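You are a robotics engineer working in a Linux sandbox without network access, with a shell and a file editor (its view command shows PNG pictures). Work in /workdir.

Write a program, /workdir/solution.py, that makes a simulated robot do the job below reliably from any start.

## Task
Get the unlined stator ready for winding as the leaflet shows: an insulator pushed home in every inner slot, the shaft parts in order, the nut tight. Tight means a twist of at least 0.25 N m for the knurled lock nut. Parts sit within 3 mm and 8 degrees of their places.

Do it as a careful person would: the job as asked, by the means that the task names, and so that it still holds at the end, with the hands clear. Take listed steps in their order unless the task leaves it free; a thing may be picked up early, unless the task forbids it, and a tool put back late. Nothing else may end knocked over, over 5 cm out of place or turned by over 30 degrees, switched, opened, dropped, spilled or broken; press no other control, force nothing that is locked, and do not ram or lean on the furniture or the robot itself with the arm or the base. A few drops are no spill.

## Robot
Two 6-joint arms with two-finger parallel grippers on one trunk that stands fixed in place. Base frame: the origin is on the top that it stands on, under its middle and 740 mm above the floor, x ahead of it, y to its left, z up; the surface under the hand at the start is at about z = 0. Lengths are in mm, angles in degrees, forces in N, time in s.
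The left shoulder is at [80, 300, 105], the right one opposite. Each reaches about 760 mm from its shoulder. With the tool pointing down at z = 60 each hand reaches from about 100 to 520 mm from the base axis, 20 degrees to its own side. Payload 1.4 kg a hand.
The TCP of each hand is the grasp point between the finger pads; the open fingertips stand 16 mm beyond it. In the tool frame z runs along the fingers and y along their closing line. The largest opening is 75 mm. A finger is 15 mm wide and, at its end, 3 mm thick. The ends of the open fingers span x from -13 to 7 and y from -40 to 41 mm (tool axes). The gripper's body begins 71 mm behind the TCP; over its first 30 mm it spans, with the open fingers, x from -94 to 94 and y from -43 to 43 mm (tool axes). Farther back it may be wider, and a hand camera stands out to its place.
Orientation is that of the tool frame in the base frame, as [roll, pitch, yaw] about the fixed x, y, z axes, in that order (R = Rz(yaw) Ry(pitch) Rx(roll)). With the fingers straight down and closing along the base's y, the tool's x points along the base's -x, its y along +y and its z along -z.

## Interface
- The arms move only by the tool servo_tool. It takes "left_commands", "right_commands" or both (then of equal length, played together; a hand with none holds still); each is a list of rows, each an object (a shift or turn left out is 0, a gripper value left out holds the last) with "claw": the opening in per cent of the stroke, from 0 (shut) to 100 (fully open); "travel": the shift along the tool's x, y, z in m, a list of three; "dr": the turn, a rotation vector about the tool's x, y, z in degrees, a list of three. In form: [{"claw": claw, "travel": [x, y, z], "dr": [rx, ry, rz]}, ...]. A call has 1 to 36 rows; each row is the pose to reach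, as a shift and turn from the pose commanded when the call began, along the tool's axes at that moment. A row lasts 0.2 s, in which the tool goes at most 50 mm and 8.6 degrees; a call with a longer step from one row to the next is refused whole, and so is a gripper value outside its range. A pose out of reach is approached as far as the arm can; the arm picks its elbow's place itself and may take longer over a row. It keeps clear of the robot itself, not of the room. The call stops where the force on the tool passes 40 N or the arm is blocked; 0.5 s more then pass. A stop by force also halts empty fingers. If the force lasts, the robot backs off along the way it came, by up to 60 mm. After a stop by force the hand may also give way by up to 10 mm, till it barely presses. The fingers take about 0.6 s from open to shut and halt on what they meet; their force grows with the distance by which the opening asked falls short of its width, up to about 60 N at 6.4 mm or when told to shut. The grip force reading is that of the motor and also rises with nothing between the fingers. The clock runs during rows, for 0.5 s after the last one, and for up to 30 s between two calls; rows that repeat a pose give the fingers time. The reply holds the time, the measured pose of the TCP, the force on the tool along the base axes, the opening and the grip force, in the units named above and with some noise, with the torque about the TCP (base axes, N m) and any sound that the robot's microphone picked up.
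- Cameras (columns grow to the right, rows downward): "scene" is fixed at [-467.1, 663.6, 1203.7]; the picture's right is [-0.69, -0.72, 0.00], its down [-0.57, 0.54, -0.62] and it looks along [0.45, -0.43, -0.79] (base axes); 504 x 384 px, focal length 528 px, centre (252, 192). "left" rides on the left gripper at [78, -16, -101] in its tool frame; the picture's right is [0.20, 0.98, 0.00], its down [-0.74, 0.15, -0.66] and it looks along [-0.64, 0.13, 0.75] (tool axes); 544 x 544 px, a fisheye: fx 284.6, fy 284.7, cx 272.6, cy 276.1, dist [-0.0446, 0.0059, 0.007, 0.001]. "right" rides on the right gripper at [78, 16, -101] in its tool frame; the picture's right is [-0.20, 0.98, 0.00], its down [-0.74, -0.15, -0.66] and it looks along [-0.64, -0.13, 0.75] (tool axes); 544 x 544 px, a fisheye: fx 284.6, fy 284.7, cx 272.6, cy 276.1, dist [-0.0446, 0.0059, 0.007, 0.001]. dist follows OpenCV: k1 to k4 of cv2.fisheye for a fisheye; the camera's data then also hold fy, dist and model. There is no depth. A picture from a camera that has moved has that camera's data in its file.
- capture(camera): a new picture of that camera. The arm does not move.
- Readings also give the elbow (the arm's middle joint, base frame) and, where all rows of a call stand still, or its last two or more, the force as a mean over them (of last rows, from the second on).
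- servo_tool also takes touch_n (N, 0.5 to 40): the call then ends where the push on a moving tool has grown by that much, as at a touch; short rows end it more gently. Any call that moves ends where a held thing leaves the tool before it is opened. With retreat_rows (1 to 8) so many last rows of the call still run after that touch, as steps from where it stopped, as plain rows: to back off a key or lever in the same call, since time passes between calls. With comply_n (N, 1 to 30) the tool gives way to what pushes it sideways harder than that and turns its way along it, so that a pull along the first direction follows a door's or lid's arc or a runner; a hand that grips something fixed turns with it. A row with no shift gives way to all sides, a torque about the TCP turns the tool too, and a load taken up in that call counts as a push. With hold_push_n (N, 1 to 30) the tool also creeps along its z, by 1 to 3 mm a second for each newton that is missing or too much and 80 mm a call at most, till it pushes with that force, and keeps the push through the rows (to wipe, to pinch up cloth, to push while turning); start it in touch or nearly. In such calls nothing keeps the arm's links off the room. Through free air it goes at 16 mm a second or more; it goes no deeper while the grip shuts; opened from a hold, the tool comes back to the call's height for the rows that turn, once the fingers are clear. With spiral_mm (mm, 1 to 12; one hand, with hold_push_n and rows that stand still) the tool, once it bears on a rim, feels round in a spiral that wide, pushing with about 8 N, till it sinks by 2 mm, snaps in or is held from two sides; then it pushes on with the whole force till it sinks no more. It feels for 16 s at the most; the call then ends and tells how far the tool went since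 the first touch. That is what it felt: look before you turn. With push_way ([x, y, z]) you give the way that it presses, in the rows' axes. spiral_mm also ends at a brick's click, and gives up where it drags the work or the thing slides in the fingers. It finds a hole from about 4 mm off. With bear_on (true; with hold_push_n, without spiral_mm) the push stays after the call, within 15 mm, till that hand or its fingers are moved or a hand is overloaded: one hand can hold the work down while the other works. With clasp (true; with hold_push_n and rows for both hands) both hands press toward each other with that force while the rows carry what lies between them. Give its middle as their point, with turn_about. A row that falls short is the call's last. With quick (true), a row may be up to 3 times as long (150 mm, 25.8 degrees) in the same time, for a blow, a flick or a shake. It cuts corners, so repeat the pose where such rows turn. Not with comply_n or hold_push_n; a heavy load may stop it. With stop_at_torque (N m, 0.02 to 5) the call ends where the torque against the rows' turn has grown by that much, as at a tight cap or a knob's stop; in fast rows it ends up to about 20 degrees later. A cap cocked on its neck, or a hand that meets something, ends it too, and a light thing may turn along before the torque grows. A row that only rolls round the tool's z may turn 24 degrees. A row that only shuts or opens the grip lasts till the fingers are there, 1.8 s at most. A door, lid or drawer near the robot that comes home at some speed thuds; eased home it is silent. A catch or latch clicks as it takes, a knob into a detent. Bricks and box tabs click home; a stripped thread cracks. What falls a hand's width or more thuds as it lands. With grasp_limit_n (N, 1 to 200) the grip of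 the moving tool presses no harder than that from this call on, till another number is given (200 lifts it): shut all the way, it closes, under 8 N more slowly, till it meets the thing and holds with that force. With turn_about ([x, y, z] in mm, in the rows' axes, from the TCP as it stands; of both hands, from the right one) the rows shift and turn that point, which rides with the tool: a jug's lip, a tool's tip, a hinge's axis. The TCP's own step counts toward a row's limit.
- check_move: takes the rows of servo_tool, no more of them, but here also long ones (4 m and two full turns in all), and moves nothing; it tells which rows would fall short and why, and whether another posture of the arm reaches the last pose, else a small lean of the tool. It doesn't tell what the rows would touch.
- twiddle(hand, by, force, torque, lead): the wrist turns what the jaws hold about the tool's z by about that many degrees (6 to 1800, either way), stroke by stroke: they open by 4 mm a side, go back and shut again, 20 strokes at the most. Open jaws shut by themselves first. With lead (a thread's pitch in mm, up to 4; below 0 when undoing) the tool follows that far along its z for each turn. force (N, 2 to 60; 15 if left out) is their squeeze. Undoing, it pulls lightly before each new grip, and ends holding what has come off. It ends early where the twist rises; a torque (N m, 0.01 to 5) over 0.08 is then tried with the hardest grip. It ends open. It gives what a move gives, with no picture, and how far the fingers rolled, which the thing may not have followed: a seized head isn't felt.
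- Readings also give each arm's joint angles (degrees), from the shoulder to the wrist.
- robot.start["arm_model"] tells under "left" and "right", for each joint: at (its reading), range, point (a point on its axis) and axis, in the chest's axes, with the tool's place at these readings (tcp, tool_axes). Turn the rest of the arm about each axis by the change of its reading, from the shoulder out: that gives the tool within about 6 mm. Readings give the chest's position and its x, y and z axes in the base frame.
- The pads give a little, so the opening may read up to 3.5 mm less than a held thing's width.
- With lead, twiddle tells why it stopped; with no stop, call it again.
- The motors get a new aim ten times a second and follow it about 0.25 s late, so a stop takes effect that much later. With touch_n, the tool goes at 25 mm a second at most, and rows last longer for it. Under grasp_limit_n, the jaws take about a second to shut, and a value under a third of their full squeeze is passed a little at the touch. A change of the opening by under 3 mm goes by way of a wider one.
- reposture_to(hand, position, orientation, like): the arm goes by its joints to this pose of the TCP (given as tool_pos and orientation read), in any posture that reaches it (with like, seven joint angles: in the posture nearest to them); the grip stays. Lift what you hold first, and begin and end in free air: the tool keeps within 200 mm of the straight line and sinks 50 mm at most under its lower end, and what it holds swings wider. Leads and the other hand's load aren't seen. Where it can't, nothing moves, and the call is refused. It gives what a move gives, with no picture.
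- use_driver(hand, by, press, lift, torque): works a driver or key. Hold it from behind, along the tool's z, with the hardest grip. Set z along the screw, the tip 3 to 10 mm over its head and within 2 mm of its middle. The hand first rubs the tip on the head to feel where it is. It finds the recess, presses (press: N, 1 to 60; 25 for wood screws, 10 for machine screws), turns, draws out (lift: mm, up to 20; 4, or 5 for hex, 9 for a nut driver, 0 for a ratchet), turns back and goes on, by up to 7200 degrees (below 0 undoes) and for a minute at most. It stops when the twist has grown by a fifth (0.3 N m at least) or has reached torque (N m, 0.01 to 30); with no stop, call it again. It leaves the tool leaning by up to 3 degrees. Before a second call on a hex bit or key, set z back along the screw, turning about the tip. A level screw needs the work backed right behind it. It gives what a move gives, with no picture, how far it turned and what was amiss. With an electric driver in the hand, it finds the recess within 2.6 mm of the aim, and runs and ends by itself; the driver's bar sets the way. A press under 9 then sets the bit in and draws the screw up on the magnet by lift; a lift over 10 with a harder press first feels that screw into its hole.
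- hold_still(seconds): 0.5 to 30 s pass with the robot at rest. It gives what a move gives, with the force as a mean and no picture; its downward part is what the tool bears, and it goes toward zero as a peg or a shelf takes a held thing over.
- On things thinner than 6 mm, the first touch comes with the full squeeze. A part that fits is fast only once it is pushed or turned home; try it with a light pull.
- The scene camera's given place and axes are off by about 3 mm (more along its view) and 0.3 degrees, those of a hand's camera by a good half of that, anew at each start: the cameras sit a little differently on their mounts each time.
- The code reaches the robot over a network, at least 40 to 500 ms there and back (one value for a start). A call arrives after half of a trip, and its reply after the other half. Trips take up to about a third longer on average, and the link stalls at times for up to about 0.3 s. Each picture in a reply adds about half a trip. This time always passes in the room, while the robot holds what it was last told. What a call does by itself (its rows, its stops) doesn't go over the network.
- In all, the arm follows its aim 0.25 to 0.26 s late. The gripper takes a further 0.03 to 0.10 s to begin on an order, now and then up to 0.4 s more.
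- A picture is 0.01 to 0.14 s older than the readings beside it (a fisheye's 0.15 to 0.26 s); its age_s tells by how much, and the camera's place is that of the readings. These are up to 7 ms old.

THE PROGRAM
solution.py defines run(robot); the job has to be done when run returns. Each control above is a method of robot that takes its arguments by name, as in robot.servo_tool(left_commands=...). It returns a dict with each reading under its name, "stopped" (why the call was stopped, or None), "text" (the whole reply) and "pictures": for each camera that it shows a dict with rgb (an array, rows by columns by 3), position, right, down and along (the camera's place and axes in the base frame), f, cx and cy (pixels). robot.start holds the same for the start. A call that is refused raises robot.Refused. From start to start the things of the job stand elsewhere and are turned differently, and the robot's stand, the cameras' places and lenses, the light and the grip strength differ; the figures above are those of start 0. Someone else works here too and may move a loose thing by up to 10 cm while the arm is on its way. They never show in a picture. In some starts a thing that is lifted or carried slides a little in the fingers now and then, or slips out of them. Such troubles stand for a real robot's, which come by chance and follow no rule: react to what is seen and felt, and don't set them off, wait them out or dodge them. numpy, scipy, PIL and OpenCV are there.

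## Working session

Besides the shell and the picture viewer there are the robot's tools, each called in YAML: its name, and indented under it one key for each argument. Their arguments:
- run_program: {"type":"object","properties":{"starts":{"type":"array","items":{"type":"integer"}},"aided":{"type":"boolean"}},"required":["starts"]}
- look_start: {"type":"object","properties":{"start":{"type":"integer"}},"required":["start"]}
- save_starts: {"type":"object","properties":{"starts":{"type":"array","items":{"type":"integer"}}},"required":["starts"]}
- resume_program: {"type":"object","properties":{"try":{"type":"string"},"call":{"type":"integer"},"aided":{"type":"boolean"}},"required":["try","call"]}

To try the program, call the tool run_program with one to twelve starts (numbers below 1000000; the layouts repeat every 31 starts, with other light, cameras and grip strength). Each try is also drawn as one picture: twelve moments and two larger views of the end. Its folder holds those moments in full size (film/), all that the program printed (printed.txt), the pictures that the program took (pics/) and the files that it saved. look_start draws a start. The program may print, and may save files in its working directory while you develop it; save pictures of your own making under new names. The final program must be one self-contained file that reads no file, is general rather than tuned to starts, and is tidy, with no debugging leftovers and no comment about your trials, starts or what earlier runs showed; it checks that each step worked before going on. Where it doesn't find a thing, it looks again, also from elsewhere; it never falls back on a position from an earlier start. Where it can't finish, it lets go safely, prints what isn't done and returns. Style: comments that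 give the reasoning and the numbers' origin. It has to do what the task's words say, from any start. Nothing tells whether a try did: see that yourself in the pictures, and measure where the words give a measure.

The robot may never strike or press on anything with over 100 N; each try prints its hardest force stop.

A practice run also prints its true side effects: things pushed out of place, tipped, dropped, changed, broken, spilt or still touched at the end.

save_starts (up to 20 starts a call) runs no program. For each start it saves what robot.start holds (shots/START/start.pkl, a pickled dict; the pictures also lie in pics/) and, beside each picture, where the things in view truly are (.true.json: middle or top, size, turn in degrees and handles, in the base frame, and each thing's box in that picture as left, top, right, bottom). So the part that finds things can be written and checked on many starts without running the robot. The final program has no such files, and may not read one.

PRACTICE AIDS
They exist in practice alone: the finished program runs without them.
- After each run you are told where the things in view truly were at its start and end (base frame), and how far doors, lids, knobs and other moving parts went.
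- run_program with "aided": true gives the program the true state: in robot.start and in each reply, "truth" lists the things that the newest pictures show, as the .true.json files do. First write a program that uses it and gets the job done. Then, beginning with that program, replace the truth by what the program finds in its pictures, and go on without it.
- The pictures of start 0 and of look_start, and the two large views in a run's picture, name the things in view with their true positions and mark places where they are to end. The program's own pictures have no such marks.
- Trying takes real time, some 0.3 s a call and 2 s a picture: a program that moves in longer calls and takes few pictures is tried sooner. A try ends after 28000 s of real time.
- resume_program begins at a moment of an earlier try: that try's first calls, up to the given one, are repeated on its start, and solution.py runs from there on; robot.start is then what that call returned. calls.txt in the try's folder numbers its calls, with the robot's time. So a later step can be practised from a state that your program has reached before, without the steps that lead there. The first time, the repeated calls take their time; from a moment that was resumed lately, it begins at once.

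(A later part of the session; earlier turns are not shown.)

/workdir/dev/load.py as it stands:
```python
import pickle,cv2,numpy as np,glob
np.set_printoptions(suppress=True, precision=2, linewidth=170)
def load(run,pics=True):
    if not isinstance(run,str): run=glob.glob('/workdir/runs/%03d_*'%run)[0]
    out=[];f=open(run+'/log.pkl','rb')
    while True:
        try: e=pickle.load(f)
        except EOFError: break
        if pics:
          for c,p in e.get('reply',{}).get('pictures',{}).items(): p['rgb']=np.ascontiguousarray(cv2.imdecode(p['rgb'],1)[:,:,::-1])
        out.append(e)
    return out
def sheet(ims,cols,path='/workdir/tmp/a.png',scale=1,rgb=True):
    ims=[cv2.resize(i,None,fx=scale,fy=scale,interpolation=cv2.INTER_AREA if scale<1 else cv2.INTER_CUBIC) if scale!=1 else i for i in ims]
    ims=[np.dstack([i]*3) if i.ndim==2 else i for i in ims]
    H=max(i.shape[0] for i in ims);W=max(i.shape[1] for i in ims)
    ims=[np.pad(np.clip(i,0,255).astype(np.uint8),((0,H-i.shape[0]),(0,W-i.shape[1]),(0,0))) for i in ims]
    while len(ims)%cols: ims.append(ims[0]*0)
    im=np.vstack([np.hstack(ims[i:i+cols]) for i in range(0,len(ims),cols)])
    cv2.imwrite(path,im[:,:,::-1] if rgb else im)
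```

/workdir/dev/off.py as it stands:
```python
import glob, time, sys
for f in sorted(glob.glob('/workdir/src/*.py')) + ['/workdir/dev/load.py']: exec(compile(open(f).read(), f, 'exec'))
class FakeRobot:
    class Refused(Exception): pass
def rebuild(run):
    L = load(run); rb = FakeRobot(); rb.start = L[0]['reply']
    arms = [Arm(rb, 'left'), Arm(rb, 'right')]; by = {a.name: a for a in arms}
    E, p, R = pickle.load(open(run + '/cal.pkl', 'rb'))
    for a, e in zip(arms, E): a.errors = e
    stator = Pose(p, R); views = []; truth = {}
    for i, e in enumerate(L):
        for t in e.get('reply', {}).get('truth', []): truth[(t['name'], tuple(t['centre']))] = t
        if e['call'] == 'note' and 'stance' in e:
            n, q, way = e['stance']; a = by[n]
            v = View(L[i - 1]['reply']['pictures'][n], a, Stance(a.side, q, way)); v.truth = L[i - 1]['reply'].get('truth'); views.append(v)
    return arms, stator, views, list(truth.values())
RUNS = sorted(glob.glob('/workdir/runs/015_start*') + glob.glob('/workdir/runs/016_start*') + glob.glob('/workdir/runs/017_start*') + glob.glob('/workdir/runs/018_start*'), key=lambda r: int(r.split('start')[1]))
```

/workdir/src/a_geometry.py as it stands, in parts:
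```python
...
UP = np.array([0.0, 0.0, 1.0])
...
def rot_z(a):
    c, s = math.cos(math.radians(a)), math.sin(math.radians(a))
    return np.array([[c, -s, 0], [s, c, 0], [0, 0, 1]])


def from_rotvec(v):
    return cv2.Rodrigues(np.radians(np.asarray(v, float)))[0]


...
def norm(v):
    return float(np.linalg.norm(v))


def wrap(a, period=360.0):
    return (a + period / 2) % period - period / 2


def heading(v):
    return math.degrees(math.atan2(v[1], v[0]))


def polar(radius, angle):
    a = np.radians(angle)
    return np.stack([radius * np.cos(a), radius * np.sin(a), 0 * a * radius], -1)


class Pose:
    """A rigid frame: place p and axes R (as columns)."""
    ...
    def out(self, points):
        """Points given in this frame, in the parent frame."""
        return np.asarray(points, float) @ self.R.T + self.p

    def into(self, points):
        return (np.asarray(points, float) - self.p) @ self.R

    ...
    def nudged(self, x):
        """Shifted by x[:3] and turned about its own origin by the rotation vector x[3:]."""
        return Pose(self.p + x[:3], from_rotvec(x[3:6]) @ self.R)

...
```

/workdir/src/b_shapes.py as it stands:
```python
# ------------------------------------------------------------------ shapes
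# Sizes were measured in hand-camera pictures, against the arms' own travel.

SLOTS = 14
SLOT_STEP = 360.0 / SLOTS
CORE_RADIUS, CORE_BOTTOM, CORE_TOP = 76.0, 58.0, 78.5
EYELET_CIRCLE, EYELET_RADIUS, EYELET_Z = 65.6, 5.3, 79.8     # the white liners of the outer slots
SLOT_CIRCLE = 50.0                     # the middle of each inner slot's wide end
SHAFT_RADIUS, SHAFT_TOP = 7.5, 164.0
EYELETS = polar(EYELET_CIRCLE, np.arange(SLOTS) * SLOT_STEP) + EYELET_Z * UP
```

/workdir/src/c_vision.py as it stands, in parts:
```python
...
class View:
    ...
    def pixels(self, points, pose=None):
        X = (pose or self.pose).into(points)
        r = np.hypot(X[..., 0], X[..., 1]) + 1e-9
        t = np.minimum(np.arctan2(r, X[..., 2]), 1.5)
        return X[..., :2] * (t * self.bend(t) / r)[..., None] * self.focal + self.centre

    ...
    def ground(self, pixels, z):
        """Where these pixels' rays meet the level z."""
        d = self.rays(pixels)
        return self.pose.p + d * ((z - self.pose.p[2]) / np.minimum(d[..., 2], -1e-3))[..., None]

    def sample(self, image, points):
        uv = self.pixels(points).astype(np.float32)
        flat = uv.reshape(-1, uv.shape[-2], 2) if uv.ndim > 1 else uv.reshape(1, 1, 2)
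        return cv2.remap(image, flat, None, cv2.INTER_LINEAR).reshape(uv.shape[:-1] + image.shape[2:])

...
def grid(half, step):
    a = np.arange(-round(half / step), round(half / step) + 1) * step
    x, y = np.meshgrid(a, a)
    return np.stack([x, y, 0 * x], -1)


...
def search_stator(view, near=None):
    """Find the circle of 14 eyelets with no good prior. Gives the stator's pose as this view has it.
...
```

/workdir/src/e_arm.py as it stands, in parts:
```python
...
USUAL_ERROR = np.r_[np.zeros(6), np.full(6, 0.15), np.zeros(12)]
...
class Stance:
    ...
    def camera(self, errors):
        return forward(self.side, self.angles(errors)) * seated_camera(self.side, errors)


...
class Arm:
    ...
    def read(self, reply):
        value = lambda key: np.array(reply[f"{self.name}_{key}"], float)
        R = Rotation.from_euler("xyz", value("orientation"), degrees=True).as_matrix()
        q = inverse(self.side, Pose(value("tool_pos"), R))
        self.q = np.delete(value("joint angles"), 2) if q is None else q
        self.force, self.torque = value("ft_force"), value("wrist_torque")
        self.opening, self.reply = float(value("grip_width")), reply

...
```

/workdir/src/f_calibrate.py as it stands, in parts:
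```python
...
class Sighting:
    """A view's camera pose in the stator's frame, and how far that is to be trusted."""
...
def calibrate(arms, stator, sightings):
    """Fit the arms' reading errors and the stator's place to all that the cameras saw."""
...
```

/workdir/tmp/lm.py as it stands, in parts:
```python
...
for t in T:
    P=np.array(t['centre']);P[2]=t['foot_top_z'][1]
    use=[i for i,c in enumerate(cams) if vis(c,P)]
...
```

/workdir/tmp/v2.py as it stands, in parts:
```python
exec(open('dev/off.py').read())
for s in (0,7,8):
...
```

```bash
cd /workdir && cat >> src/b_shapes.py <<'E'
def circle(radius):
    return polar(radius, np.arange(0, 360, 10.0))


def teardrop(radius):
    """An insulator's outline round the middle of its wide end; the narrow end lies toward -x."""
    flank = 90 + TAPER
    return np.r_[polar(radius, np.linspace(-flank, flank, 15)),
                 polar(radius - 3.1, np.linspace(flank, 360 - flank, 9)) - [TEARDROP_LENGTH, 0, 0]]


def resting_axes(down):
    """The axes of a part that rests with this direction of its own frame down."""
    down = np.array(down) / norm(down)
    axis = np.cross(UP, down)
    return from_rotvec((axis / norm(axis) if norm(axis) else np.array([1, 0, 0]))
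                       * math.degrees(math.acos(-down[2])))


class Shape:
    """A kind of part. Its frame has the origin in its foot and z along its bore.

    tint weighs the logs of red, green and blue so that the part is lighter than all that lies
    round it, by about contrast; downs are the directions on which it can rest.
    """

    def __init__(self, name, layers, bore, tint, contrast, downs, period=0.0):
        self.name, self.bore, self.tint, self.contrast, self.period = name, bore, tint, contrast, period
        self.solids = [np.r_[outline + low * UP, outline + high * UP] for outline, low, high in layers]
        self.corners = np.concatenate(self.solids)
        self.middle = (self.corners.min(0) + self.corners.max(0)) / 2
        self.height, self.radius = self.corners[:, 2].max(), self.corners[:, 0].max()
        self.rests = [resting_axes(down) for down in downs]

    def resting(self, R, middle, floor):
        """The pose with these axes that has its middle over that point and lies on the floor."""
        p = middle - R @ self.middle
        return Pose([p[0], p[1], floor - (self.corners @ R[2]).min()], R)


def ring(name, diameter, height, bore, tint, contrast, period=0.0):
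    return Shape(name, [(circle(diameter / 2), 0, height)], circle(bore / 2), tint, contrast,
                 [(0, 0, -1), (1, 0, 0)], period)


TEARDROP_LENGTH, TAPER = 11.9, 15.0    # between the middles of the two round ends; a flank's slant
BODY_LENGTH = 21.5                     # what goes into the slot; the cuff stays above the core
WHITE = (0.5, -2.0, 2.5)
# Lying, an insulator rests on its cuff and its foot, so 3.7 degrees off level.
INSULATOR = Shape("insulator", [(teardrop(7.4), BODY_LENGTH, 32.0), (teardrop(6.0), 0.8, BODY_LENGTH)],
                  teardrop(4.8), WHITE, 0.5,
                  [(0, 0, -1), (-0.26, 0.97, -0.065), (-0.26, -0.97, -0.065), (1, 0, -0.065), (0, 0, 1)], 360.0)
GUARD = ring("red hub guard", 52, 12, 19.5, (1, -1, 0), 0.9)
SPACER = ring("brass spacer", 24.5, 34, 15.5, (0.6, 0.4, -1), 0.7)
PLATE = ring("green index plate", 53, 10, 15.5, (-0.3, 1.6, -0.8), 0.6, SLOT_STEP)
COLLAR = ring("black collar", 30, 20, 15.5, (0.8, -1.8, 0), 0.55)
NUT = ring("lock nut", 36, 14, 15.0, (1.0, -1.2, 1.2), 0.5)
SHAFT_PARTS = [GUARD, SPACER, PLATE, COLLAR, NUT]      # in the leaflet's order


E
cat > src/d_parts.py <<'E'
# ------------------------------------------------------- parts in pictures

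def trace(view, pose, corners, count):
    """Points spread evenly round the outline of a convex body, with outward normals in the picture."""
    uv = view.pixels(pose.out(corners))
    loop = cv2.convexHull(uv.astype(np.float32), returnPoints=False)[:, 0]
    sides = uv[np.roll(loop, -1)] - uv[loop]
    lengths = np.linalg.norm(sides, axis=1) + 1e-9
    along = (np.arange(count) + 0.5) / count * lengths.sum()
    k = np.searchsorted(np.cumsum(lengths), along)
    share = 1 - (np.cumsum(lengths)[k] - along) / lengths[k]
    normals = sides[:, ::-1] * [1, -1] / lengths[:, None]
    inside = lambda pixels: ((pixels[:, None] - uv[loop]) * normals).sum(2).max(1) < 0.3
    return corners[loop[k]] + share[:, None] * (corners[np.roll(loop, -1)[k]] - corners[loop[k]]), normals[k], inside


def outline(view, shape, pose):
    """The edges that a part shows in a view: points in its frame, and the way to the darker side."""
    traces = [trace(view, pose, solid, 48) for solid in shape.solids]
    points, normals = [], []
    for own in traces:
        shown = np.ones(48, bool)
        for other in traces:
            if other is not own:
                shown &= ~other[2](view.pixels(pose.out(own[0])))
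        points.append(own[0][shown])
        normals.append(own[1][shown])
    sight = pose.into(view.pose.p) - shape.middle
    if abs(sight[2]) > 0.35 * norm(sight):
        bore, normal, _ = trace(view, pose, shape.bore + (shape.height if sight[2] > 0 else 0) * UP, 20)
        # Across the bore the camera sees the part's own wall; only the near edge borders on the floor.
        shown = (bore - shape.bore.mean(0))[:, :2] @ sight[:2] > (-1e9 if shape is INSULATOR else 0)
        points.append(bore[shown])
        normals.append(-normal[shown])
    return np.concatenate(points), np.concatenate(normals)


class Edges:
    """How steeply a part's tint falls off, in the piece of a picture round a point."""

    def __init__(self, view, shape, point, blur, reach=20.0):
        scale = 1.25 * view.focal[0] / norm(point - view.pose.p)
        half = int(scale * (norm(np.ptp(shape.corners, axis=0)) / 2 + reach)) + 6
        middle = np.round(view.pixels(point))
        piece = cv2.getRectSubPix(view.rgb, (2 * half + 1,) * 2, tuple(np.clip(middle, 0, 543)))
        self.corner = np.clip(middle, 0, 543) - half
        tint = cv2.GaussianBlur(np.log(piece.astype(np.float32) + 12) @ np.float32(shape.tint), (0, 0), blur)
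        slope = -np.dstack([cv2.Sobel(tint, -1, 1, 0), cv2.Sobel(tint, -1, 0, 1)]) / 8
        # An edge of full contrast counts for nearly 1, and a stronger one for little more.
        knee = 0.2 * shape.contrast / math.hypot(blur, 1.0)
        self.slope = slope / np.sqrt((slope ** 2).sum(2, keepdims=True) + knee ** 2)

    def score(self, pixels, normals):
        """The mean match of each row of outline pixels."""
        slope = cv2.remap(self.slope, (pixels - self.corner).astype(np.float32), None, cv2.INTER_LINEAR)
        match = slope[..., 0] * normals[:, 0] + slope[..., 1] * normals[:, 1]
        return np.where(match > 0, match * np.sqrt(abs(match)), 0.3 * match).mean(1)


def open_outline(view, shape, pose):
    """The outline without what the hand or the picture's edge hides; None if that is too much of it."""
    points, normals = outline(view, shape, pose)
    shown = view.shows(pose.out(points))
    return (points[shown], normals[shown]) if shown.mean() > 0.5 else None


def refine(view, shape, pose, ways, pivot, steps=(1.5, 0.8, 0.8, 0.4, 0.4, 0.2, 0.1), cost=0.0):
    """Slide and turn a pose along these ways (rows of shift and turn about the pivot) to fit best.

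    Each unit gone along a way takes cost times its square off the match.
    """
    edges, gone = Edges(view, shape, pose.out(shape.middle), 0.8), np.zeros(len(ways))
    tries = np.array(list(itertools.product((0, -1, 1), repeat=len(ways))))
    moved = lambda x: Pose(pivot).nudged(x @ ways) * Pose(-pivot) * pose
    for number, step in enumerate(steps):
        if number % 3 == 0:
            shown = open_outline(view, shape, moved(gone))
            if shown is None:
                return 0.0, pose
            base = view.pixels(moved(gone).out(shown[0]))
            slopes = np.array([view.pixels(moved(gone + e).out(shown[0])) - base for e in np.eye(len(ways))])
            origin = gone
        options = gone + step * tries
        scores = edges.score(base + np.tensordot(options - origin, slopes, 1), shown[1])
        best = (scores - cost * (options ** 2).sum(1)).argmax()
        gone = options[best]
    return float(scores[best]), moved(gone)


def settle_on_floor(view, shape, pose):
    """Refine the place and the turn of a part that rests on something level."""
    ways = np.array([[1, 0, 0, 0, 0, 0], [0, 1, 0, 0, 0, 0], [0, 0, 0, 0, 0, 4.0]])
    round_ = shape is not INSULATOR and pose.R[2, 2] > 0.9
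    return refine(view, shape, pose, ways[:2] if round_ else ways, pose.out(shape.middle))


def best_match(view, shape, poses, reach):
    """Try these poses, each shifted level by up to reach. Gives the best one's match and pose."""
    edges, found = Edges(view, shape, poses[0].out(shape.middle), 1.2, reach + 8), []
    shifts = grid(reach, min(1.5, max(1.0, reach / 7))).reshape(-1, 3)
    for pose in poses:
        shown = open_outline(view, shape, pose)
        if shown is not None:
            middle = pose.out(shape.middle)
            slides = view.pixels(middle + shifts) - view.pixels(middle)
            scores = edges.score(view.pixels(pose.out(shown[0]))[None] + slides[:, None], shown[1])
            found.append((scores.max(), pose.moved(shifts[scores.argmax()])))
    found.sort(key=lambda f: -f[0])
    return max([settle_on_floor(view, shape, pose) for score, pose in found[:4] if score > 0.8 * found[0][0]],
               key=lambda f: f[0], default=(0.0, poses[0]))


def rest_poses(view, shape, pixel, floor, rests):
    """The ways in which a part whose middle shows at this pixel may rest on that floor."""
    poses = []
    for R in rests:
        height = shape.resting(R, shape.middle, floor).out(shape.middle)[2]
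        span = 360 if shape is INSULATOR else 180 if R[2, 2] < 0.9 else 1
        poses += [shape.resting(rot_z(yaw) @ R, view.ground(pixel, height), floor) for yaw in range(0, span, 15)]
    return poses


E
python3 - <<'E'
s=open('/workdir/src/c_vision.py').read()
s=s.replace('''    def sample(self, image, points):''','''    def shows(self, points):
        """Which points lie in the picture and clear of the hand."""
        uv = self.pixels(points)
        return (np.linalg.norm(uv - self.centre, axis=-1) < 292) & (abs(uv - 272).max(-1) < 270) & (uv[..., 1] < 225)

    def sample(self, image, points):''')
open('/workdir/src/c_vision.py','w').write(s)
E
cat >> dev/off.py <<'E'
KIND = {'slot i': INSULATOR, 'red hu': GUARD, 'brass ': SPACER, 'green ': PLATE, 'black ': COLLAR, 'knurle': NUT}
def kind(t): return KIND.get(t['name'][:6]) if t['size'][2] < 50 else None
def overlay(v, shape, pose, half=40, k=3, color=(255, 0, 255), base=None):
    u = np.round(v.pixels(pose.out(shape.middle))) if base is None else base
    im = cv2.resize(cv2.getRectSubPix(v.rgb, (2 * half + 1,) * 2, tuple(map(float, np.clip(u, 0, 543)))), None, fx=k, fy=k, interpolation=cv2.INTER_CUBIC)
    P, N = outline(v, shape, pose); ok = v.shows(pose.out(P))
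    for p, o in zip((v.pixels(pose.out(P)) - u + half + 0.5) * k - 0.5, ok): cv2.circle(im, tuple(np.round(p).astype(int)), 1 if k > 2 else 0, color if o else (255, 255, 0), -1)
    return im
def put(im, s): cv2.putText(im, s, (2, 12), 0, 0.42, (255, 255, 0)); return im
E
cat > tmp/v3.py <<'E'
exec(open('dev/off.py').read())
ims=[];obs={}
for run in RUNS:
    arms,stator,views,truth=rebuild(run)
    S=[Sighting(v,stator) for v in views if search_stator(v,stator) is not None]
    own={}
    for a in arms:
        a.errors=USUAL_ERROR.copy();own[a]=calibrate([a],stator,[s for s in S if s.arm is a])
    t0=time.time();O=[];n=0
    for v in views:
        v.pose=v.stance.camera(v.arm.errors)
        for t in truth:
            sh=kind(t);c=np.array(t['centre']);d=c-v.pose.p
            if sh is None or norm(d)>420 or -d[2]<0.6*norm(d) or not v.shows(c): continue
            floor=t['foot_top_z'][0]
            if t['tilt']<5: poses=[sh.resting(rot_z(t['yaw']),c,floor)]
            else: poses=rest_poses(v,sh,v.pixels(c),floor,sh.rests[1:4])
            sc,P=best_match(v,sh,poses,20);n+=1
            O.append((v.arm.name,v.stance.q,v.stance.way,t,sc,v.pixels(P.out(sh.middle)),P.out(sh.middle)-c,wrap(heading(P.R[:,0])-t['yaw']),(v.focal,v.centre,v.lens)))
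            if n%17==0 or (t['tilt']>5 and n%3==0): ims.append(put(overlay(v,sh,P,30,3),'%.2f'%sc))
    obs[run]=(O,[(s.arm.name,s.stance.q,s.stance.way,s.pose.p,s.pose.R,s.weight) for s in S],stator.p)
    print(run[-10:],n,'%.1fs'%(time.time()-t0),*[(a.name,np.median([o[6][:2] for o in O if o[0]==a.name and o[4]>0.55],0)) for a in arms],{sh.name[:5]:np.round(np.percentile([o[4] for o in O if kind(o[3]) is sh] or [0],[25,50,90]),2).tolist() for sh in KIND.values()})
pickle.dump(obs,open('tmp/obs.pkl','wb'))
sheet(ims[:60],10)
E
python3 tmp/v3.py
```

```text
015_start0 158 1.6s ('left', array([-3.9,  6.4])) ('right', array([-0.7,  1.5])) {'insul': [0.57, 0.74, 0.85], 'red h': [0.61, 0.63, 0.64], 'brass': [0.5, 0.51, 0.54], 'green': [0.58, 0.61, 0.69], 'black': [0.0, 0.0, 0.0], 'lock ': [0.0, 0.0, 0.0]}
015_start1 151 0.9s ('left', array([ 2.1, -0.9])) ('right', array([-3.8, -2.1])) {'insul': [0.66, 0.77, 0.85], 'red h': [0.58, 0.66, 0.71], 'brass': [0.49, 0.51, 0.57], 'green': [0.0, 0.0, 0.0], 'black': [0.0, 0.0, 0.0], 'lock ': [0.0, 0.0, 0.0]}
015_start3 152 0.9s ('left', array([-9.5 , -1.65])) ('right', array([ 2. , -3.4])) {'insul': [0.44, 0.76, 0.86], 'red h': [0.66, 0.66, 0.67], 'brass': [0.37, 0.5, 0.52], 'green': [0.64, 0.7, 0.74], 'black': [0.46, 0.5, 0.64], 'lock ': [0.36, 0.63, 0.85]}
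015_start4 140 4.2s ('left', array([-5.2 , -0.45])) ('right', array([20.3 , -7.89])) {'insul': [0.65, 0.8, 0.89], 'red h': [0.61, 0.68, 0.7], 'brass': [0.5, 0.53, 0.56], 'green': [0.0, 0.0, 0.0], 'black': [0.0, 0.0, 0.0], 'lock ': [0.0, 0.0, 0.0]}
015_start5 157 7.2s ('left', array([6.3 , 0.35])) ('right', array([-0.4,  0.9])) {'insul': [0.73, 0.81, 0.9], 'red h': [0.62, 0.67, 0.69], 'brass': [0.48, 0.49, 0.53], 'green': [0.67, 0.69, 0.7], 'black': [0.42, 0.45, 0.54], 'lock ': [0.0, 0.0, 0.0]}
015_start6 168 1.1s ('left', array([18.6, -0.9])) ('right', array([-1.9,  2.5])) {'insul': [0.7, 0.8, 0.87], 'red h': [0.22, 0.5, 0.68], 'brass': [0.12, 0.48, 0.52], 'green': [0.63, 0.68, 0.72], 'black': [0.53, 0.57, 0.65], 'lock ': [0.55, 0.63, 0.92]}
015_start7 173 1.0s ('left', array([-5.35, 10.25])) ('right', array([23.7,  5.8])) {'insul': [0.27, 0.63, 0.86], 'red h': [0.58, 0.63, 0.65], 'brass': [0.52, 0.53, 0.56], 'green': [0.29, 0.34, 0.7], 'black': [0.43, 0.49, 0.66], 'lock ': [0.0, 0.0, 0.0]}
015_start8 174 3.1s ('left', array([12.45,  1.5 ])) ('right', array([-13.15,  -7.55])) {'insul': [0.61, 0.78, 0.88], 'red h': [0.65, 0.66, 0.67], 'brass': [0.51, 0.52, 0.59], 'green': [0.19, 0.42, 0.7], 'black': [0.0, 0.0, 0.0], 'lock ': [0.0, 0.0, 0.0]}
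```

View /workdir/tmp/a.png

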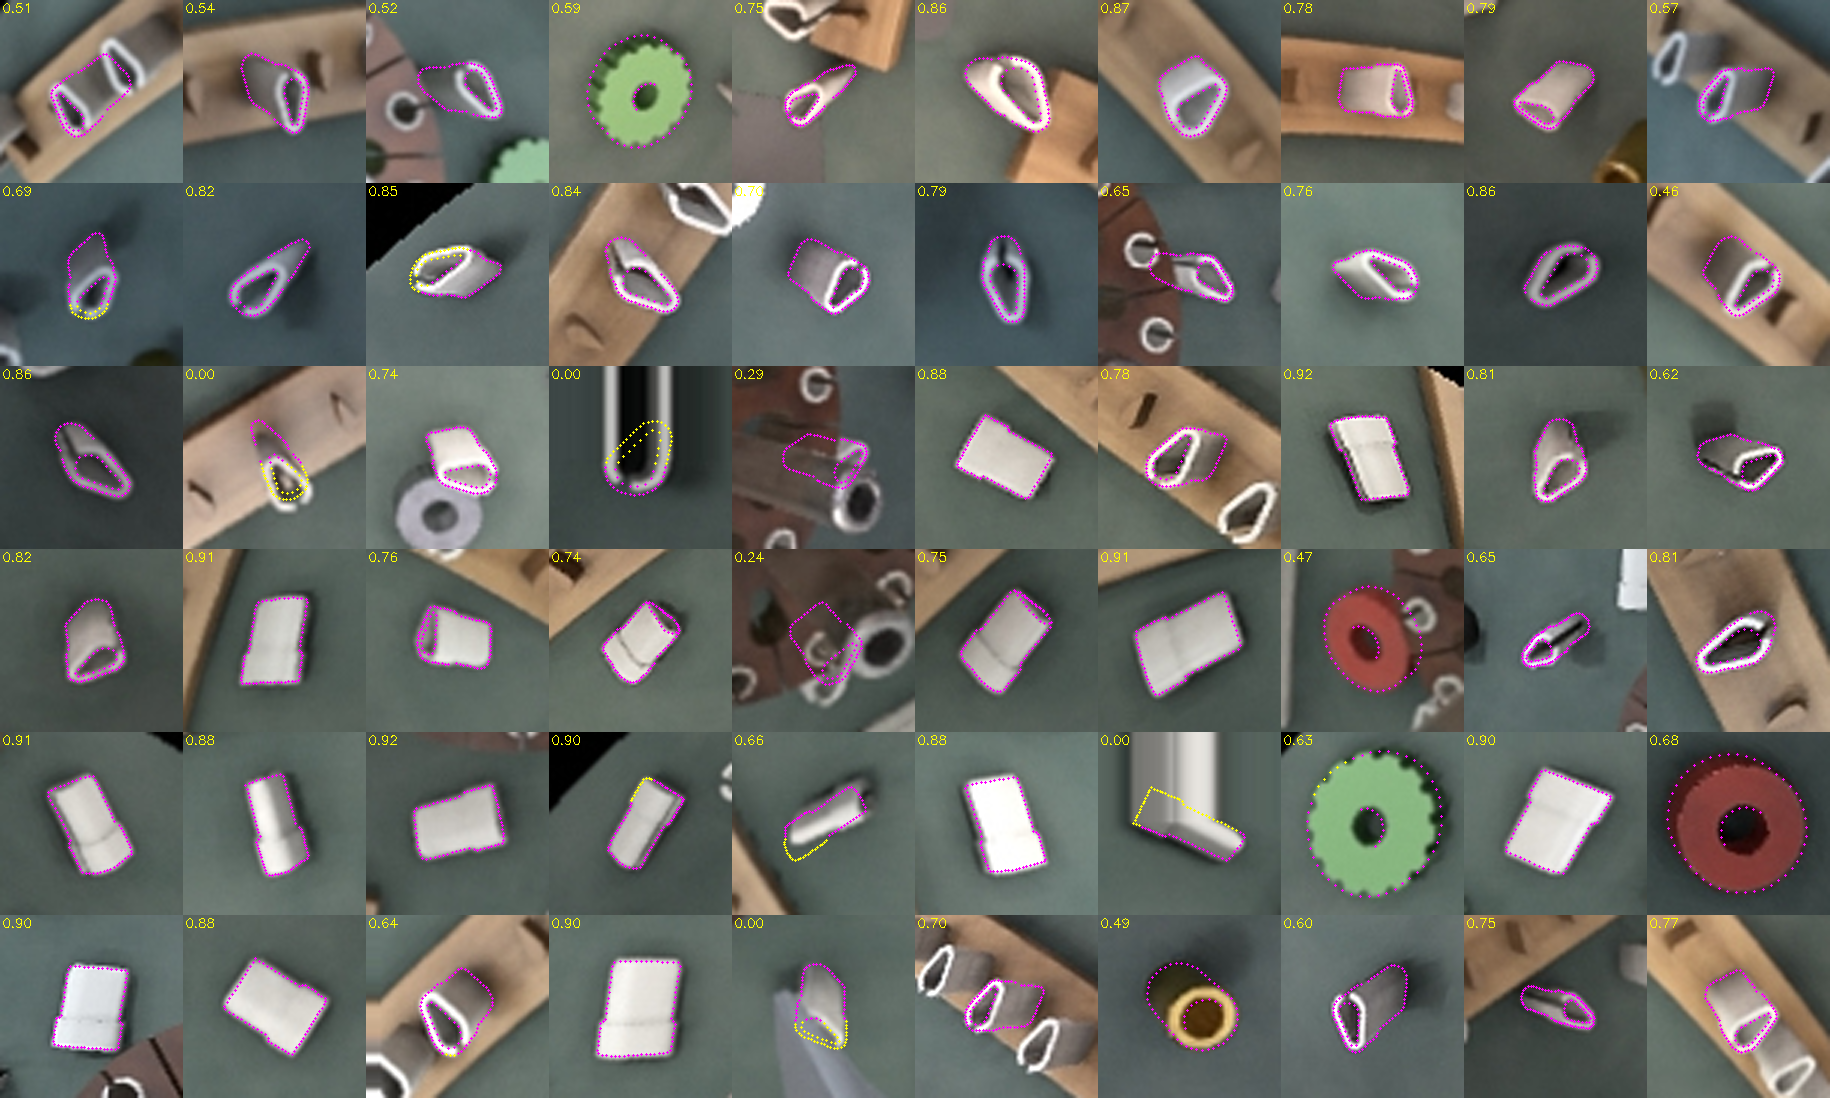

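```bash
cd /workdir && ls -la . src dev tmp runs && cat mk.sh && cat src/a_geometry.py src/b_shapes.py
```

```text
.:
total 68
drwxr-xr-x  9 agent agent  4096 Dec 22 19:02 .
drwxr-xr-x 22 root  root   4096 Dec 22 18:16 ..
drwxr-xr-x  2 agent agent  4096 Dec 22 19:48 dev
-rwxr-xr-x  1 agent agent   169 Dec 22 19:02 mk.sh
drwxr-xr-x  2 agent agent  4096 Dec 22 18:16 pics
drwxr-xr-x 25 agent agent  4096 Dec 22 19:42 runs
drwxr-xr-x 33 agent agent  4096 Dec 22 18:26 shots
-rw-r--r--  1 agent agent 28215 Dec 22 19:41 solution.py
drwxr-xr-x  2 agent agent  4096 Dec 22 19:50 src
drwxr-xr-x  3 agent agent  4096 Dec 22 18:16 start0
drwxr-xr-x  2 agent agent  4096 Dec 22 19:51 tmp

dev:
total 80
drwxr-xr-x 2 agent agent 4096 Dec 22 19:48 .
drwxr-xr-x 9 agent agent 4096 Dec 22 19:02 ..
-rw-r--r-- 1 agent agent 1731 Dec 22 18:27 base0.py
-rw-r--r-- 1 agent agent 4662 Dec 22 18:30 base1.py
-rw-r--r-- 1 agent agent 4163 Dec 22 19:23 common.py
-rw-r--r-- 1 agent agent  724 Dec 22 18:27 exp1.py
-rw-r--r-- 1 agent agent  988 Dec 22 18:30 exp2.py
-rw-r--r-- 1 agent agent 1301 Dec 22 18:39 exp3.py
-rw-r--r-- 1 agent agent  660 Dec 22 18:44 exp4.py
-rw-r--r-- 1 agent agent  768 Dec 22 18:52 exp5.py
-rw-r--r-- 1 agent agent 1142 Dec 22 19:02 exp6.py
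-rw-r--r-- 1 agent agent 1338 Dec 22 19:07 exp7.py
-rw-r--r-- 1 agent agent 2552 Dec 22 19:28 exp8.py
-rw-r--r-- 1 agent agent 1749 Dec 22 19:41 exp9.py
-rw-r--r-- 1 agent agent 1091 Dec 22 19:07 hooks.py
-rw-r--r-- 1 agent agent 1113 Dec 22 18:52 load.py
-rw-r--r-- 1 agent agent 1958 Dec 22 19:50 off.py
-rw-r--r-- 1 agent agent 1664 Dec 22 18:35 vis0.py

runs:
total 100
drwxr-xr-x 25 agent agent 4096 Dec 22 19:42 .
drwxr-xr-x  9 agent agent 4096 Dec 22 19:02 ..
drwxr-xr-x  3 agent agent 4096 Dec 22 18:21 002_start1
drwxr-xr-x  4 agent agent 4096 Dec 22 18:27 004_start1
drwxr-xr-x  4 agent agent 4096 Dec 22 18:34 005_start1
drwxr-xr-x  4 agent agent 4096 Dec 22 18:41 006_start5
drwxr-xr-x  4 agent agent 4096 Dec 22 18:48 007_start1
drwxr-xr-x  4 agent agent 4096 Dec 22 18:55 008_start17
drwxr-xr-x  4 agent agent 4096 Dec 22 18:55 008_start2
drwxr-xr-x  4 agent agent 4096 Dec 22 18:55 008_start25
drwxr-xr-x  4 agent agent 4096 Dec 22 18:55 008_start9
drwxr-xr-x  4 agent agent 4096 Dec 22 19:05 009_start1
drwxr-xr-x  4 agent agent 4096 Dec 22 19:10 010_start1
drwxr-xr-x  4 agent agent 4096 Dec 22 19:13 011_start1
drwxr-xr-x  3 agent agent 4096 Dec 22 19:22 012_start1
drwxr-xr-x  3 agent agent 4096 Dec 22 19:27 013_start1
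drwxr-xr-x  4 agent agent 4096 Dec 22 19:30 014_start1
drwxr-xr-x  4 agent agent 4096 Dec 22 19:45 015_start0
drwxr-xr-x  4 agent agent 4096 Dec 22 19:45 015_start1
drwxr-xr-x  4 agent agent 4096 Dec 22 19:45 015_start3
drwxr-xr-x  4 agent agent 4096 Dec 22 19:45 015_start4
drwxr-xr-x  4 agent agent 4096 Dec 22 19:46 015_start5
drwxr-xr-x  4 agent agent 4096 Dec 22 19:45 015_start6
drwxr-xr-x  4 agent agent 4096 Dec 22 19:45 015_start7
drwxr-xr-x  4 agent agent 4096 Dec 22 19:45 015_start8

src:
total 48
drwxr-xr-x 2 agent agent 4096 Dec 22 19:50 .
drwxr-xr-x 9 agent agent 4096 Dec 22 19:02 ..
-rw-r--r-- 1 agent agent 5100 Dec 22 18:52 a_geometry.py
-rw-r--r-- 1 agent agent 3527 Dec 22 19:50 b_shapes.py
-rw-r--r-- 1 agent agent 7695 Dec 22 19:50 c_vision.py
-rw-r--r-- 1 agent agent 6409 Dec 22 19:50 d_parts.py
-rw-r--r-- 1 agent agent 6171 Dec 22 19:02 e_arm.py
-rw-r--r-- 1 agent agent 1954 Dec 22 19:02 f_calibrate.py

tmp:
total 13556
drwxr-xr-x 2 agent agent    4096 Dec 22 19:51 .
drwxr-xr-x 9 agent agent    4096 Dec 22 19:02 ..
-rw-r--r-- 1 agent agent 2155126 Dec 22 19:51 a.png
-rw-r--r-- 1 agent agent 2415748 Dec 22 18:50 b.png
-rw-r--r-- 1 agent agent    1522 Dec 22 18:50 cov.py
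-rw-r--r-- 1 agent agent     353 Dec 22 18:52 cov2.py
-rw-r--r-- 1 agent agent    1743 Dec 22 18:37 fit.py
-rw-r--r-- 1 agent agent     471 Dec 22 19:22 k.py
-rw-r--r-- 1 agent agent     855 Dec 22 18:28 kin.py
-rw-r--r-- 1 agent agent     446 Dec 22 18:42 leaf.py
-rw-r--r-- 1 agent agent    1587 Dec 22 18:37 lm.py
-rw-r--r-- 1 agent agent 2673324 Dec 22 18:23 m0.png
-rw-r--r-- 1 agent agent 2600697 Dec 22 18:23 m1.png
-rw-r--r-- 1 agent agent 2652021 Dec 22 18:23 m2.png
-rw-r--r-- 1 agent agent  876786 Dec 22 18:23 m3.png
-rw-r--r-- 1 agent agent     702 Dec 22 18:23 mont.py
-rw-r--r-- 1 agent agent  393517 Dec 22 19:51 obs.pkl
-rw-r--r-- 1 agent agent    2589 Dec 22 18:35 ring.py
-rw-r--r-- 1 agent agent   19534 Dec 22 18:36 rings.pkl
-rw-r--r-- 1 agent agent     895 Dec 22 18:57 t.py
-rw-r--r-- 1 agent agent     563 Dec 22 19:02 t2.py
-rw-r--r-- 1 agent agent    1032 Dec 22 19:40 t3.py
-rw-r--r-- 1 agent agent     519 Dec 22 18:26 tab.py
-rw-r--r-- 1 agent agent    1084 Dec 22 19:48 v.py
-rw-r--r-- 1 agent agent    1055 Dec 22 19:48 v2.py
-rw-r--r-- 1 agent agent    1508 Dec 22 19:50 v3.py
-rw-r--r-- 1 agent agent    2368 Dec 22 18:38 zs.pkl
#!/bin/sh
# usage: mk.sh [dev files...]
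cd /workdir; cat src/*.py "$@" > solution.py; python3 -c "import ast;ast.parse(open('solution.py').read())" && wc -l solution.py
import itertools
import math

import cv2
import numpy as np
from scipy.optimize import least_squares
from scipy.spatial.transform import Rotation

# Lengths are in mm and angles in degrees throughout.

# ---------------------------------------------------------------- geometry

UP = np.array([0.0, 0.0, 1.0])
DOWN = np.diag([-1.0, 1.0, -1.0])      # tool axes with the fingers straight down


def rot_x(a):
    c, s = math.cos(math.radians(a)), math.sin(math.radians(a))
    return np.array([[1, 0, 0], [0, c, -s], [0, s, c]])


def rot_y(a):
    c, s = math.cos(math.radians(a)), math.sin(math.radians(a))
    return np.array([[c, 0, s], [0, 1, 0], [-s, 0, c]])


def rot_z(a):
    c, s = math.cos(math.radians(a)), math.sin(math.radians(a))
    return np.array([[c, -s, 0], [s, c, 0], [0, 0, 1]])


def from_rotvec(v):
    return cv2.Rodrigues(np.radians(np.asarray(v, float)))[0]


def to_rotvec(R):
    return Rotation.from_matrix(R).as_rotvec(degrees=True)


def norm(v):
    return float(np.linalg.norm(v))


def wrap(a, period=360.0):
    return (a + period / 2) % period - period / 2


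def heading(v):
    return math.degrees(math.atan2(v[1], v[0]))


def polar(radius, angle):
    a = np.radians(angle)
    return np.stack([radius * np.cos(a), radius * np.sin(a), 0 * a * radius], -1)


class Pose:
    """A rigid frame: place p and axes R (as columns)."""

    def __init__(self, p, R=np.eye(3)):
        self.p, self.R = np.array(p, float), R

    def __mul__(self, other):
        return Pose(self.p + self.R @ other.p, self.R @ other.R)

    def inv(self):
        return Pose(-self.R.T @ self.p, self.R.T)

    def out(self, points):
        """Points given in this frame, in the parent frame."""
        return np.asarray(points, float) @ self.R.T + self.p

    def into(self, points):
        return (np.asarray(points, float) - self.p) @ self.R

    def moved(self, shift):
        return Pose(self.p + shift, self.R)

    def nudged(self, x):
        """Shifted by x[:3] and turned about its own origin by the rotation vector x[3:]."""
        return Pose(self.p + x[:3], from_rotvec(x[3:6]) @ self.R)

    def toward(self, other, t):
        turn = from_rotvec(t * to_rotvec(other.R @ self.R.T))
        return Pose(self.p + t * (other.p - self.p), turn @ self.R)

    def apart(self, other):
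        return norm(self.p - other.p), norm(to_rotvec(self.R @ other.R.T))


# -------------------------------------------------------------- kinematics
# Link lengths and joint ranges are those of robot.start["arm_model"], taken at the
# readings (0, 0, 90, 0, 90, 0). The two arms mirror each other; side is +1 for the left.

JOINT_LOW = np.array([-148.0, -88, 2, -88, 2, -118])
JOINT_HIGH = np.array([173.0, 118, 175, 88, 178, 118])
FLANGE = np.array([[0, 0, 1.0], [0, 1, 0], [-1, 0, 0]])


def shoulder(side):
    return np.array([60.0, 300.0 * side, 105.0])


def chain(side, q):
    """The tool's pose, a point on each joint's axis, and the axes."""
    R1 = rot_z(-side * q[0])
    p2 = shoulder(side) + 20 * R1[:, 0]
    p3 = p2 + 264 * (R1 @ rot_y(q[1]))[:, 2]
    p4 = p3 + R1 @ rot_y(q[1] + q[2] - 90) @ [245, 0, 60]
    R4 = R1 @ rot_y(q[1] + q[2] + q[3] - 90)
    p5 = p4 + 74 * R4[:, 0]
    R5 = R4 @ rot_z(side * (q[4] - 90))
    R6 = R5 @ rot_x(-side * q[5])
    axes = [-side * UP, R1[:, 1], R1[:, 1], R1[:, 1], side * R4[:, 2], -side * R5[:, 0]]
    return (Pose(p5 + R6 @ [166.3, 0, -44], R6 @ FLANGE),
            np.array([shoulder(side), p2, p3, p4, p5, p5]), np.array(axes))


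def forward(side, q):
    return chain(side, q)[0]


def inverse(side, pose):
    """Joint angles (elbow up) for a tool pose, or None if it lies too far off."""
    wrist = pose.p - 166.3 * pose.R[:, 2] - 44 * pose.R[:, 0] - shoulder(side)
    azimuth = heading(wrist)
    M = rot_z(-azimuth) @ pose.R @ FLANGE.T
    pitch = wrap(heading([M[0, 0], -M[2, 0]]) - 90) + 90
    sway = math.degrees(math.asin(max(-1.0, min(1.0, M[1, 0]))))
    M = rot_z(-sway) @ rot_y(-pitch) @ M
    r = math.hypot(wrist[0], wrist[1]) - 20 - 74 * math.cos(math.radians(pitch))
    z = wrist[2] + 74 * math.sin(math.radians(pitch))
    span = math.hypot(r, z)
    cosine = (264 ** 2 + span ** 2 - 245 ** 2 - 60 ** 2) / (2 * 264 * span)
    if abs(cosine) > 1:
        return None
    q2 = math.atan2(r, z) - math.acos(cosine)
    forearm = heading([r - 264 * math.sin(q2), 264 * math.cos(q2) - z]) + heading([245, 60])
    q2 = math.degrees(q2)
    return np.array([-side * azimuth, q2, forearm - q2 + 90, pitch - forearm,
                     90 + side * sway, -side * heading([M[1, 1], M[2, 1]])])


def joint_room(q):
    """Degrees left before the nearest end of a joint's range."""
    return -180.0 if q is None else float(min((q - JOINT_LOW).min(), (JOINT_HIGH - q).min()))


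def camera_mount(side):
    """The hand camera in the tool frame, as specified."""
    u, _, v = np.linalg.svd([[0.2030 * side, -0.7385, -0.6430],
                             [0.9792, 0.1535 * side, 0.1328 * side],
                             [0.0, -0.6566, 0.7543]])
    return Pose([78.0, -16.0 * side, -101.0], u @ v)


# ------------------------------------------------------------------ shapes
# Sizes were measured in hand-camera pictures, against the arms' own travel.

SLOTS = 14
SLOT_STEP = 360.0 / SLOTS
CORE_RADIUS, CORE_BOTTOM, CORE_TOP = 76.0, 58.0, 78.5
EYELET_CIRCLE, EYELET_RADIUS, EYELET_Z = 65.6, 5.3, 79.8     # the white liners of the outer slots
SLOT_CIRCLE = 50.0                     # the middle of each inner slot's wide end
SHAFT_RADIUS, SHAFT_TOP = 7.5, 164.0
EYELETS = polar(EYELET_CIRCLE, np.arange(SLOTS) * SLOT_STEP) + EYELET_Z * UP


def circle(radius):
    return polar(radius, np.arange(0, 360, 10.0))


def teardrop(radius):
    """An insulator's outline round the middle of its wide end; the narrow end lies toward -x."""
    flank = 90 + TAPER
    return np.r_[polar(radius, np.linspace(-flank, flank, 15)),
                 polar(radius - 3.1, np.linspace(flank, 360 - flank, 9)) - [TEARDROP_LENGTH, 0, 0]]


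def resting_axes(down):
    """The axes of a part that rests with this direction of its own frame down."""
    down = np.array(down) / norm(down)
    axis = np.cross(UP, down)
    return from_rotvec((axis / norm(axis) if norm(axis) else np.array([1, 0, 0]))
                       * math.degrees(math.acos(-down[2])))


class Shape:
    """A kind of part. Its frame has the origin in its foot and z along its bore.

    tint weighs the logs of red, green and blue so that the part is lighter than all that lies
    round it, by about contrast; downs are the directions on which it can rest.
    """

    def __init__(self, name, layers, bore, tint, contrast, downs, period=0.0):
        self.name, self.bore, self.tint, self.contrast, self.period = name, bore, tint, contrast, period
        self.solids = [np.r_[outline + low * UP, outline + high * UP] for outline, low, high in layers]
        self.corners = np.concatenate(self.solids)
        self.middle = (self.corners.min(0) + self.corners.max(0)) / 2
        self.height, self.radius = self.corners[:, 2].max(), self.corners[:, 0].max()
        self.rests = [resting_axes(down) for down in downs]

    def resting(self, R, middle, floor):
        """The pose with these axes that has its middle over that point and lies on the floor."""
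        p = middle - R @ self.middle
        return Pose([p[0], p[1], floor - (self.corners @ R[2]).min()], R)


def ring(name, diameter, height, bore, tint, contrast, period=0.0):
    return Shape(name, [(circle(diameter / 2), 0, height)], circle(bore / 2), tint, contrast,
                 [(0, 0, -1), (1, 0, 0)], period)


TEARDROP_LENGTH, TAPER = 11.9, 15.0    # between the middles of the two round ends; a flank's slant
BODY_LENGTH = 21.5                     # what goes into the slot; the cuff stays above the core
WHITE = (0.5, -2.0, 2.5)
# Lying, an insulator rests on its cuff and its foot, so 3.7 degrees off level.
INSULATOR = Shape("insulator", [(teardrop(7.4), BODY_LENGTH, 32.0), (teardrop(6.0), 0.8, BODY_LENGTH)],
                  teardrop(4.8), WHITE, 0.5,
                  [(0, 0, -1), (-0.26, 0.97, -0.065), (-0.26, -0.97, -0.065), (1, 0, -0.065), (0, 0, 1)], 360.0)
GUARD = ring("red hub guard", 52, 12, 19.5, (1, -1, 0), 0.9)
SPACER = ring("brass spacer", 24.5, 34, 15.5, (0.6, 0.4, -1), 0.7)
PLATE = ring("green index plate", 53, 10, 15.5, (-0.3, 1.6, -0.8), 0.6, SLOT_STEP)
COLLAR = ring("black collar", 30, 20, 15.5, (0.8, -1.8, 0), 0.55)
NUT = ring("lock nut", 36, 14, 15.0, (1.0, -1.2, 1.2), 0.5)
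SHAFT_PARTS = [GUARD, SPACER, PLATE, COLLAR, NUT]      # in the leaflet's order
```

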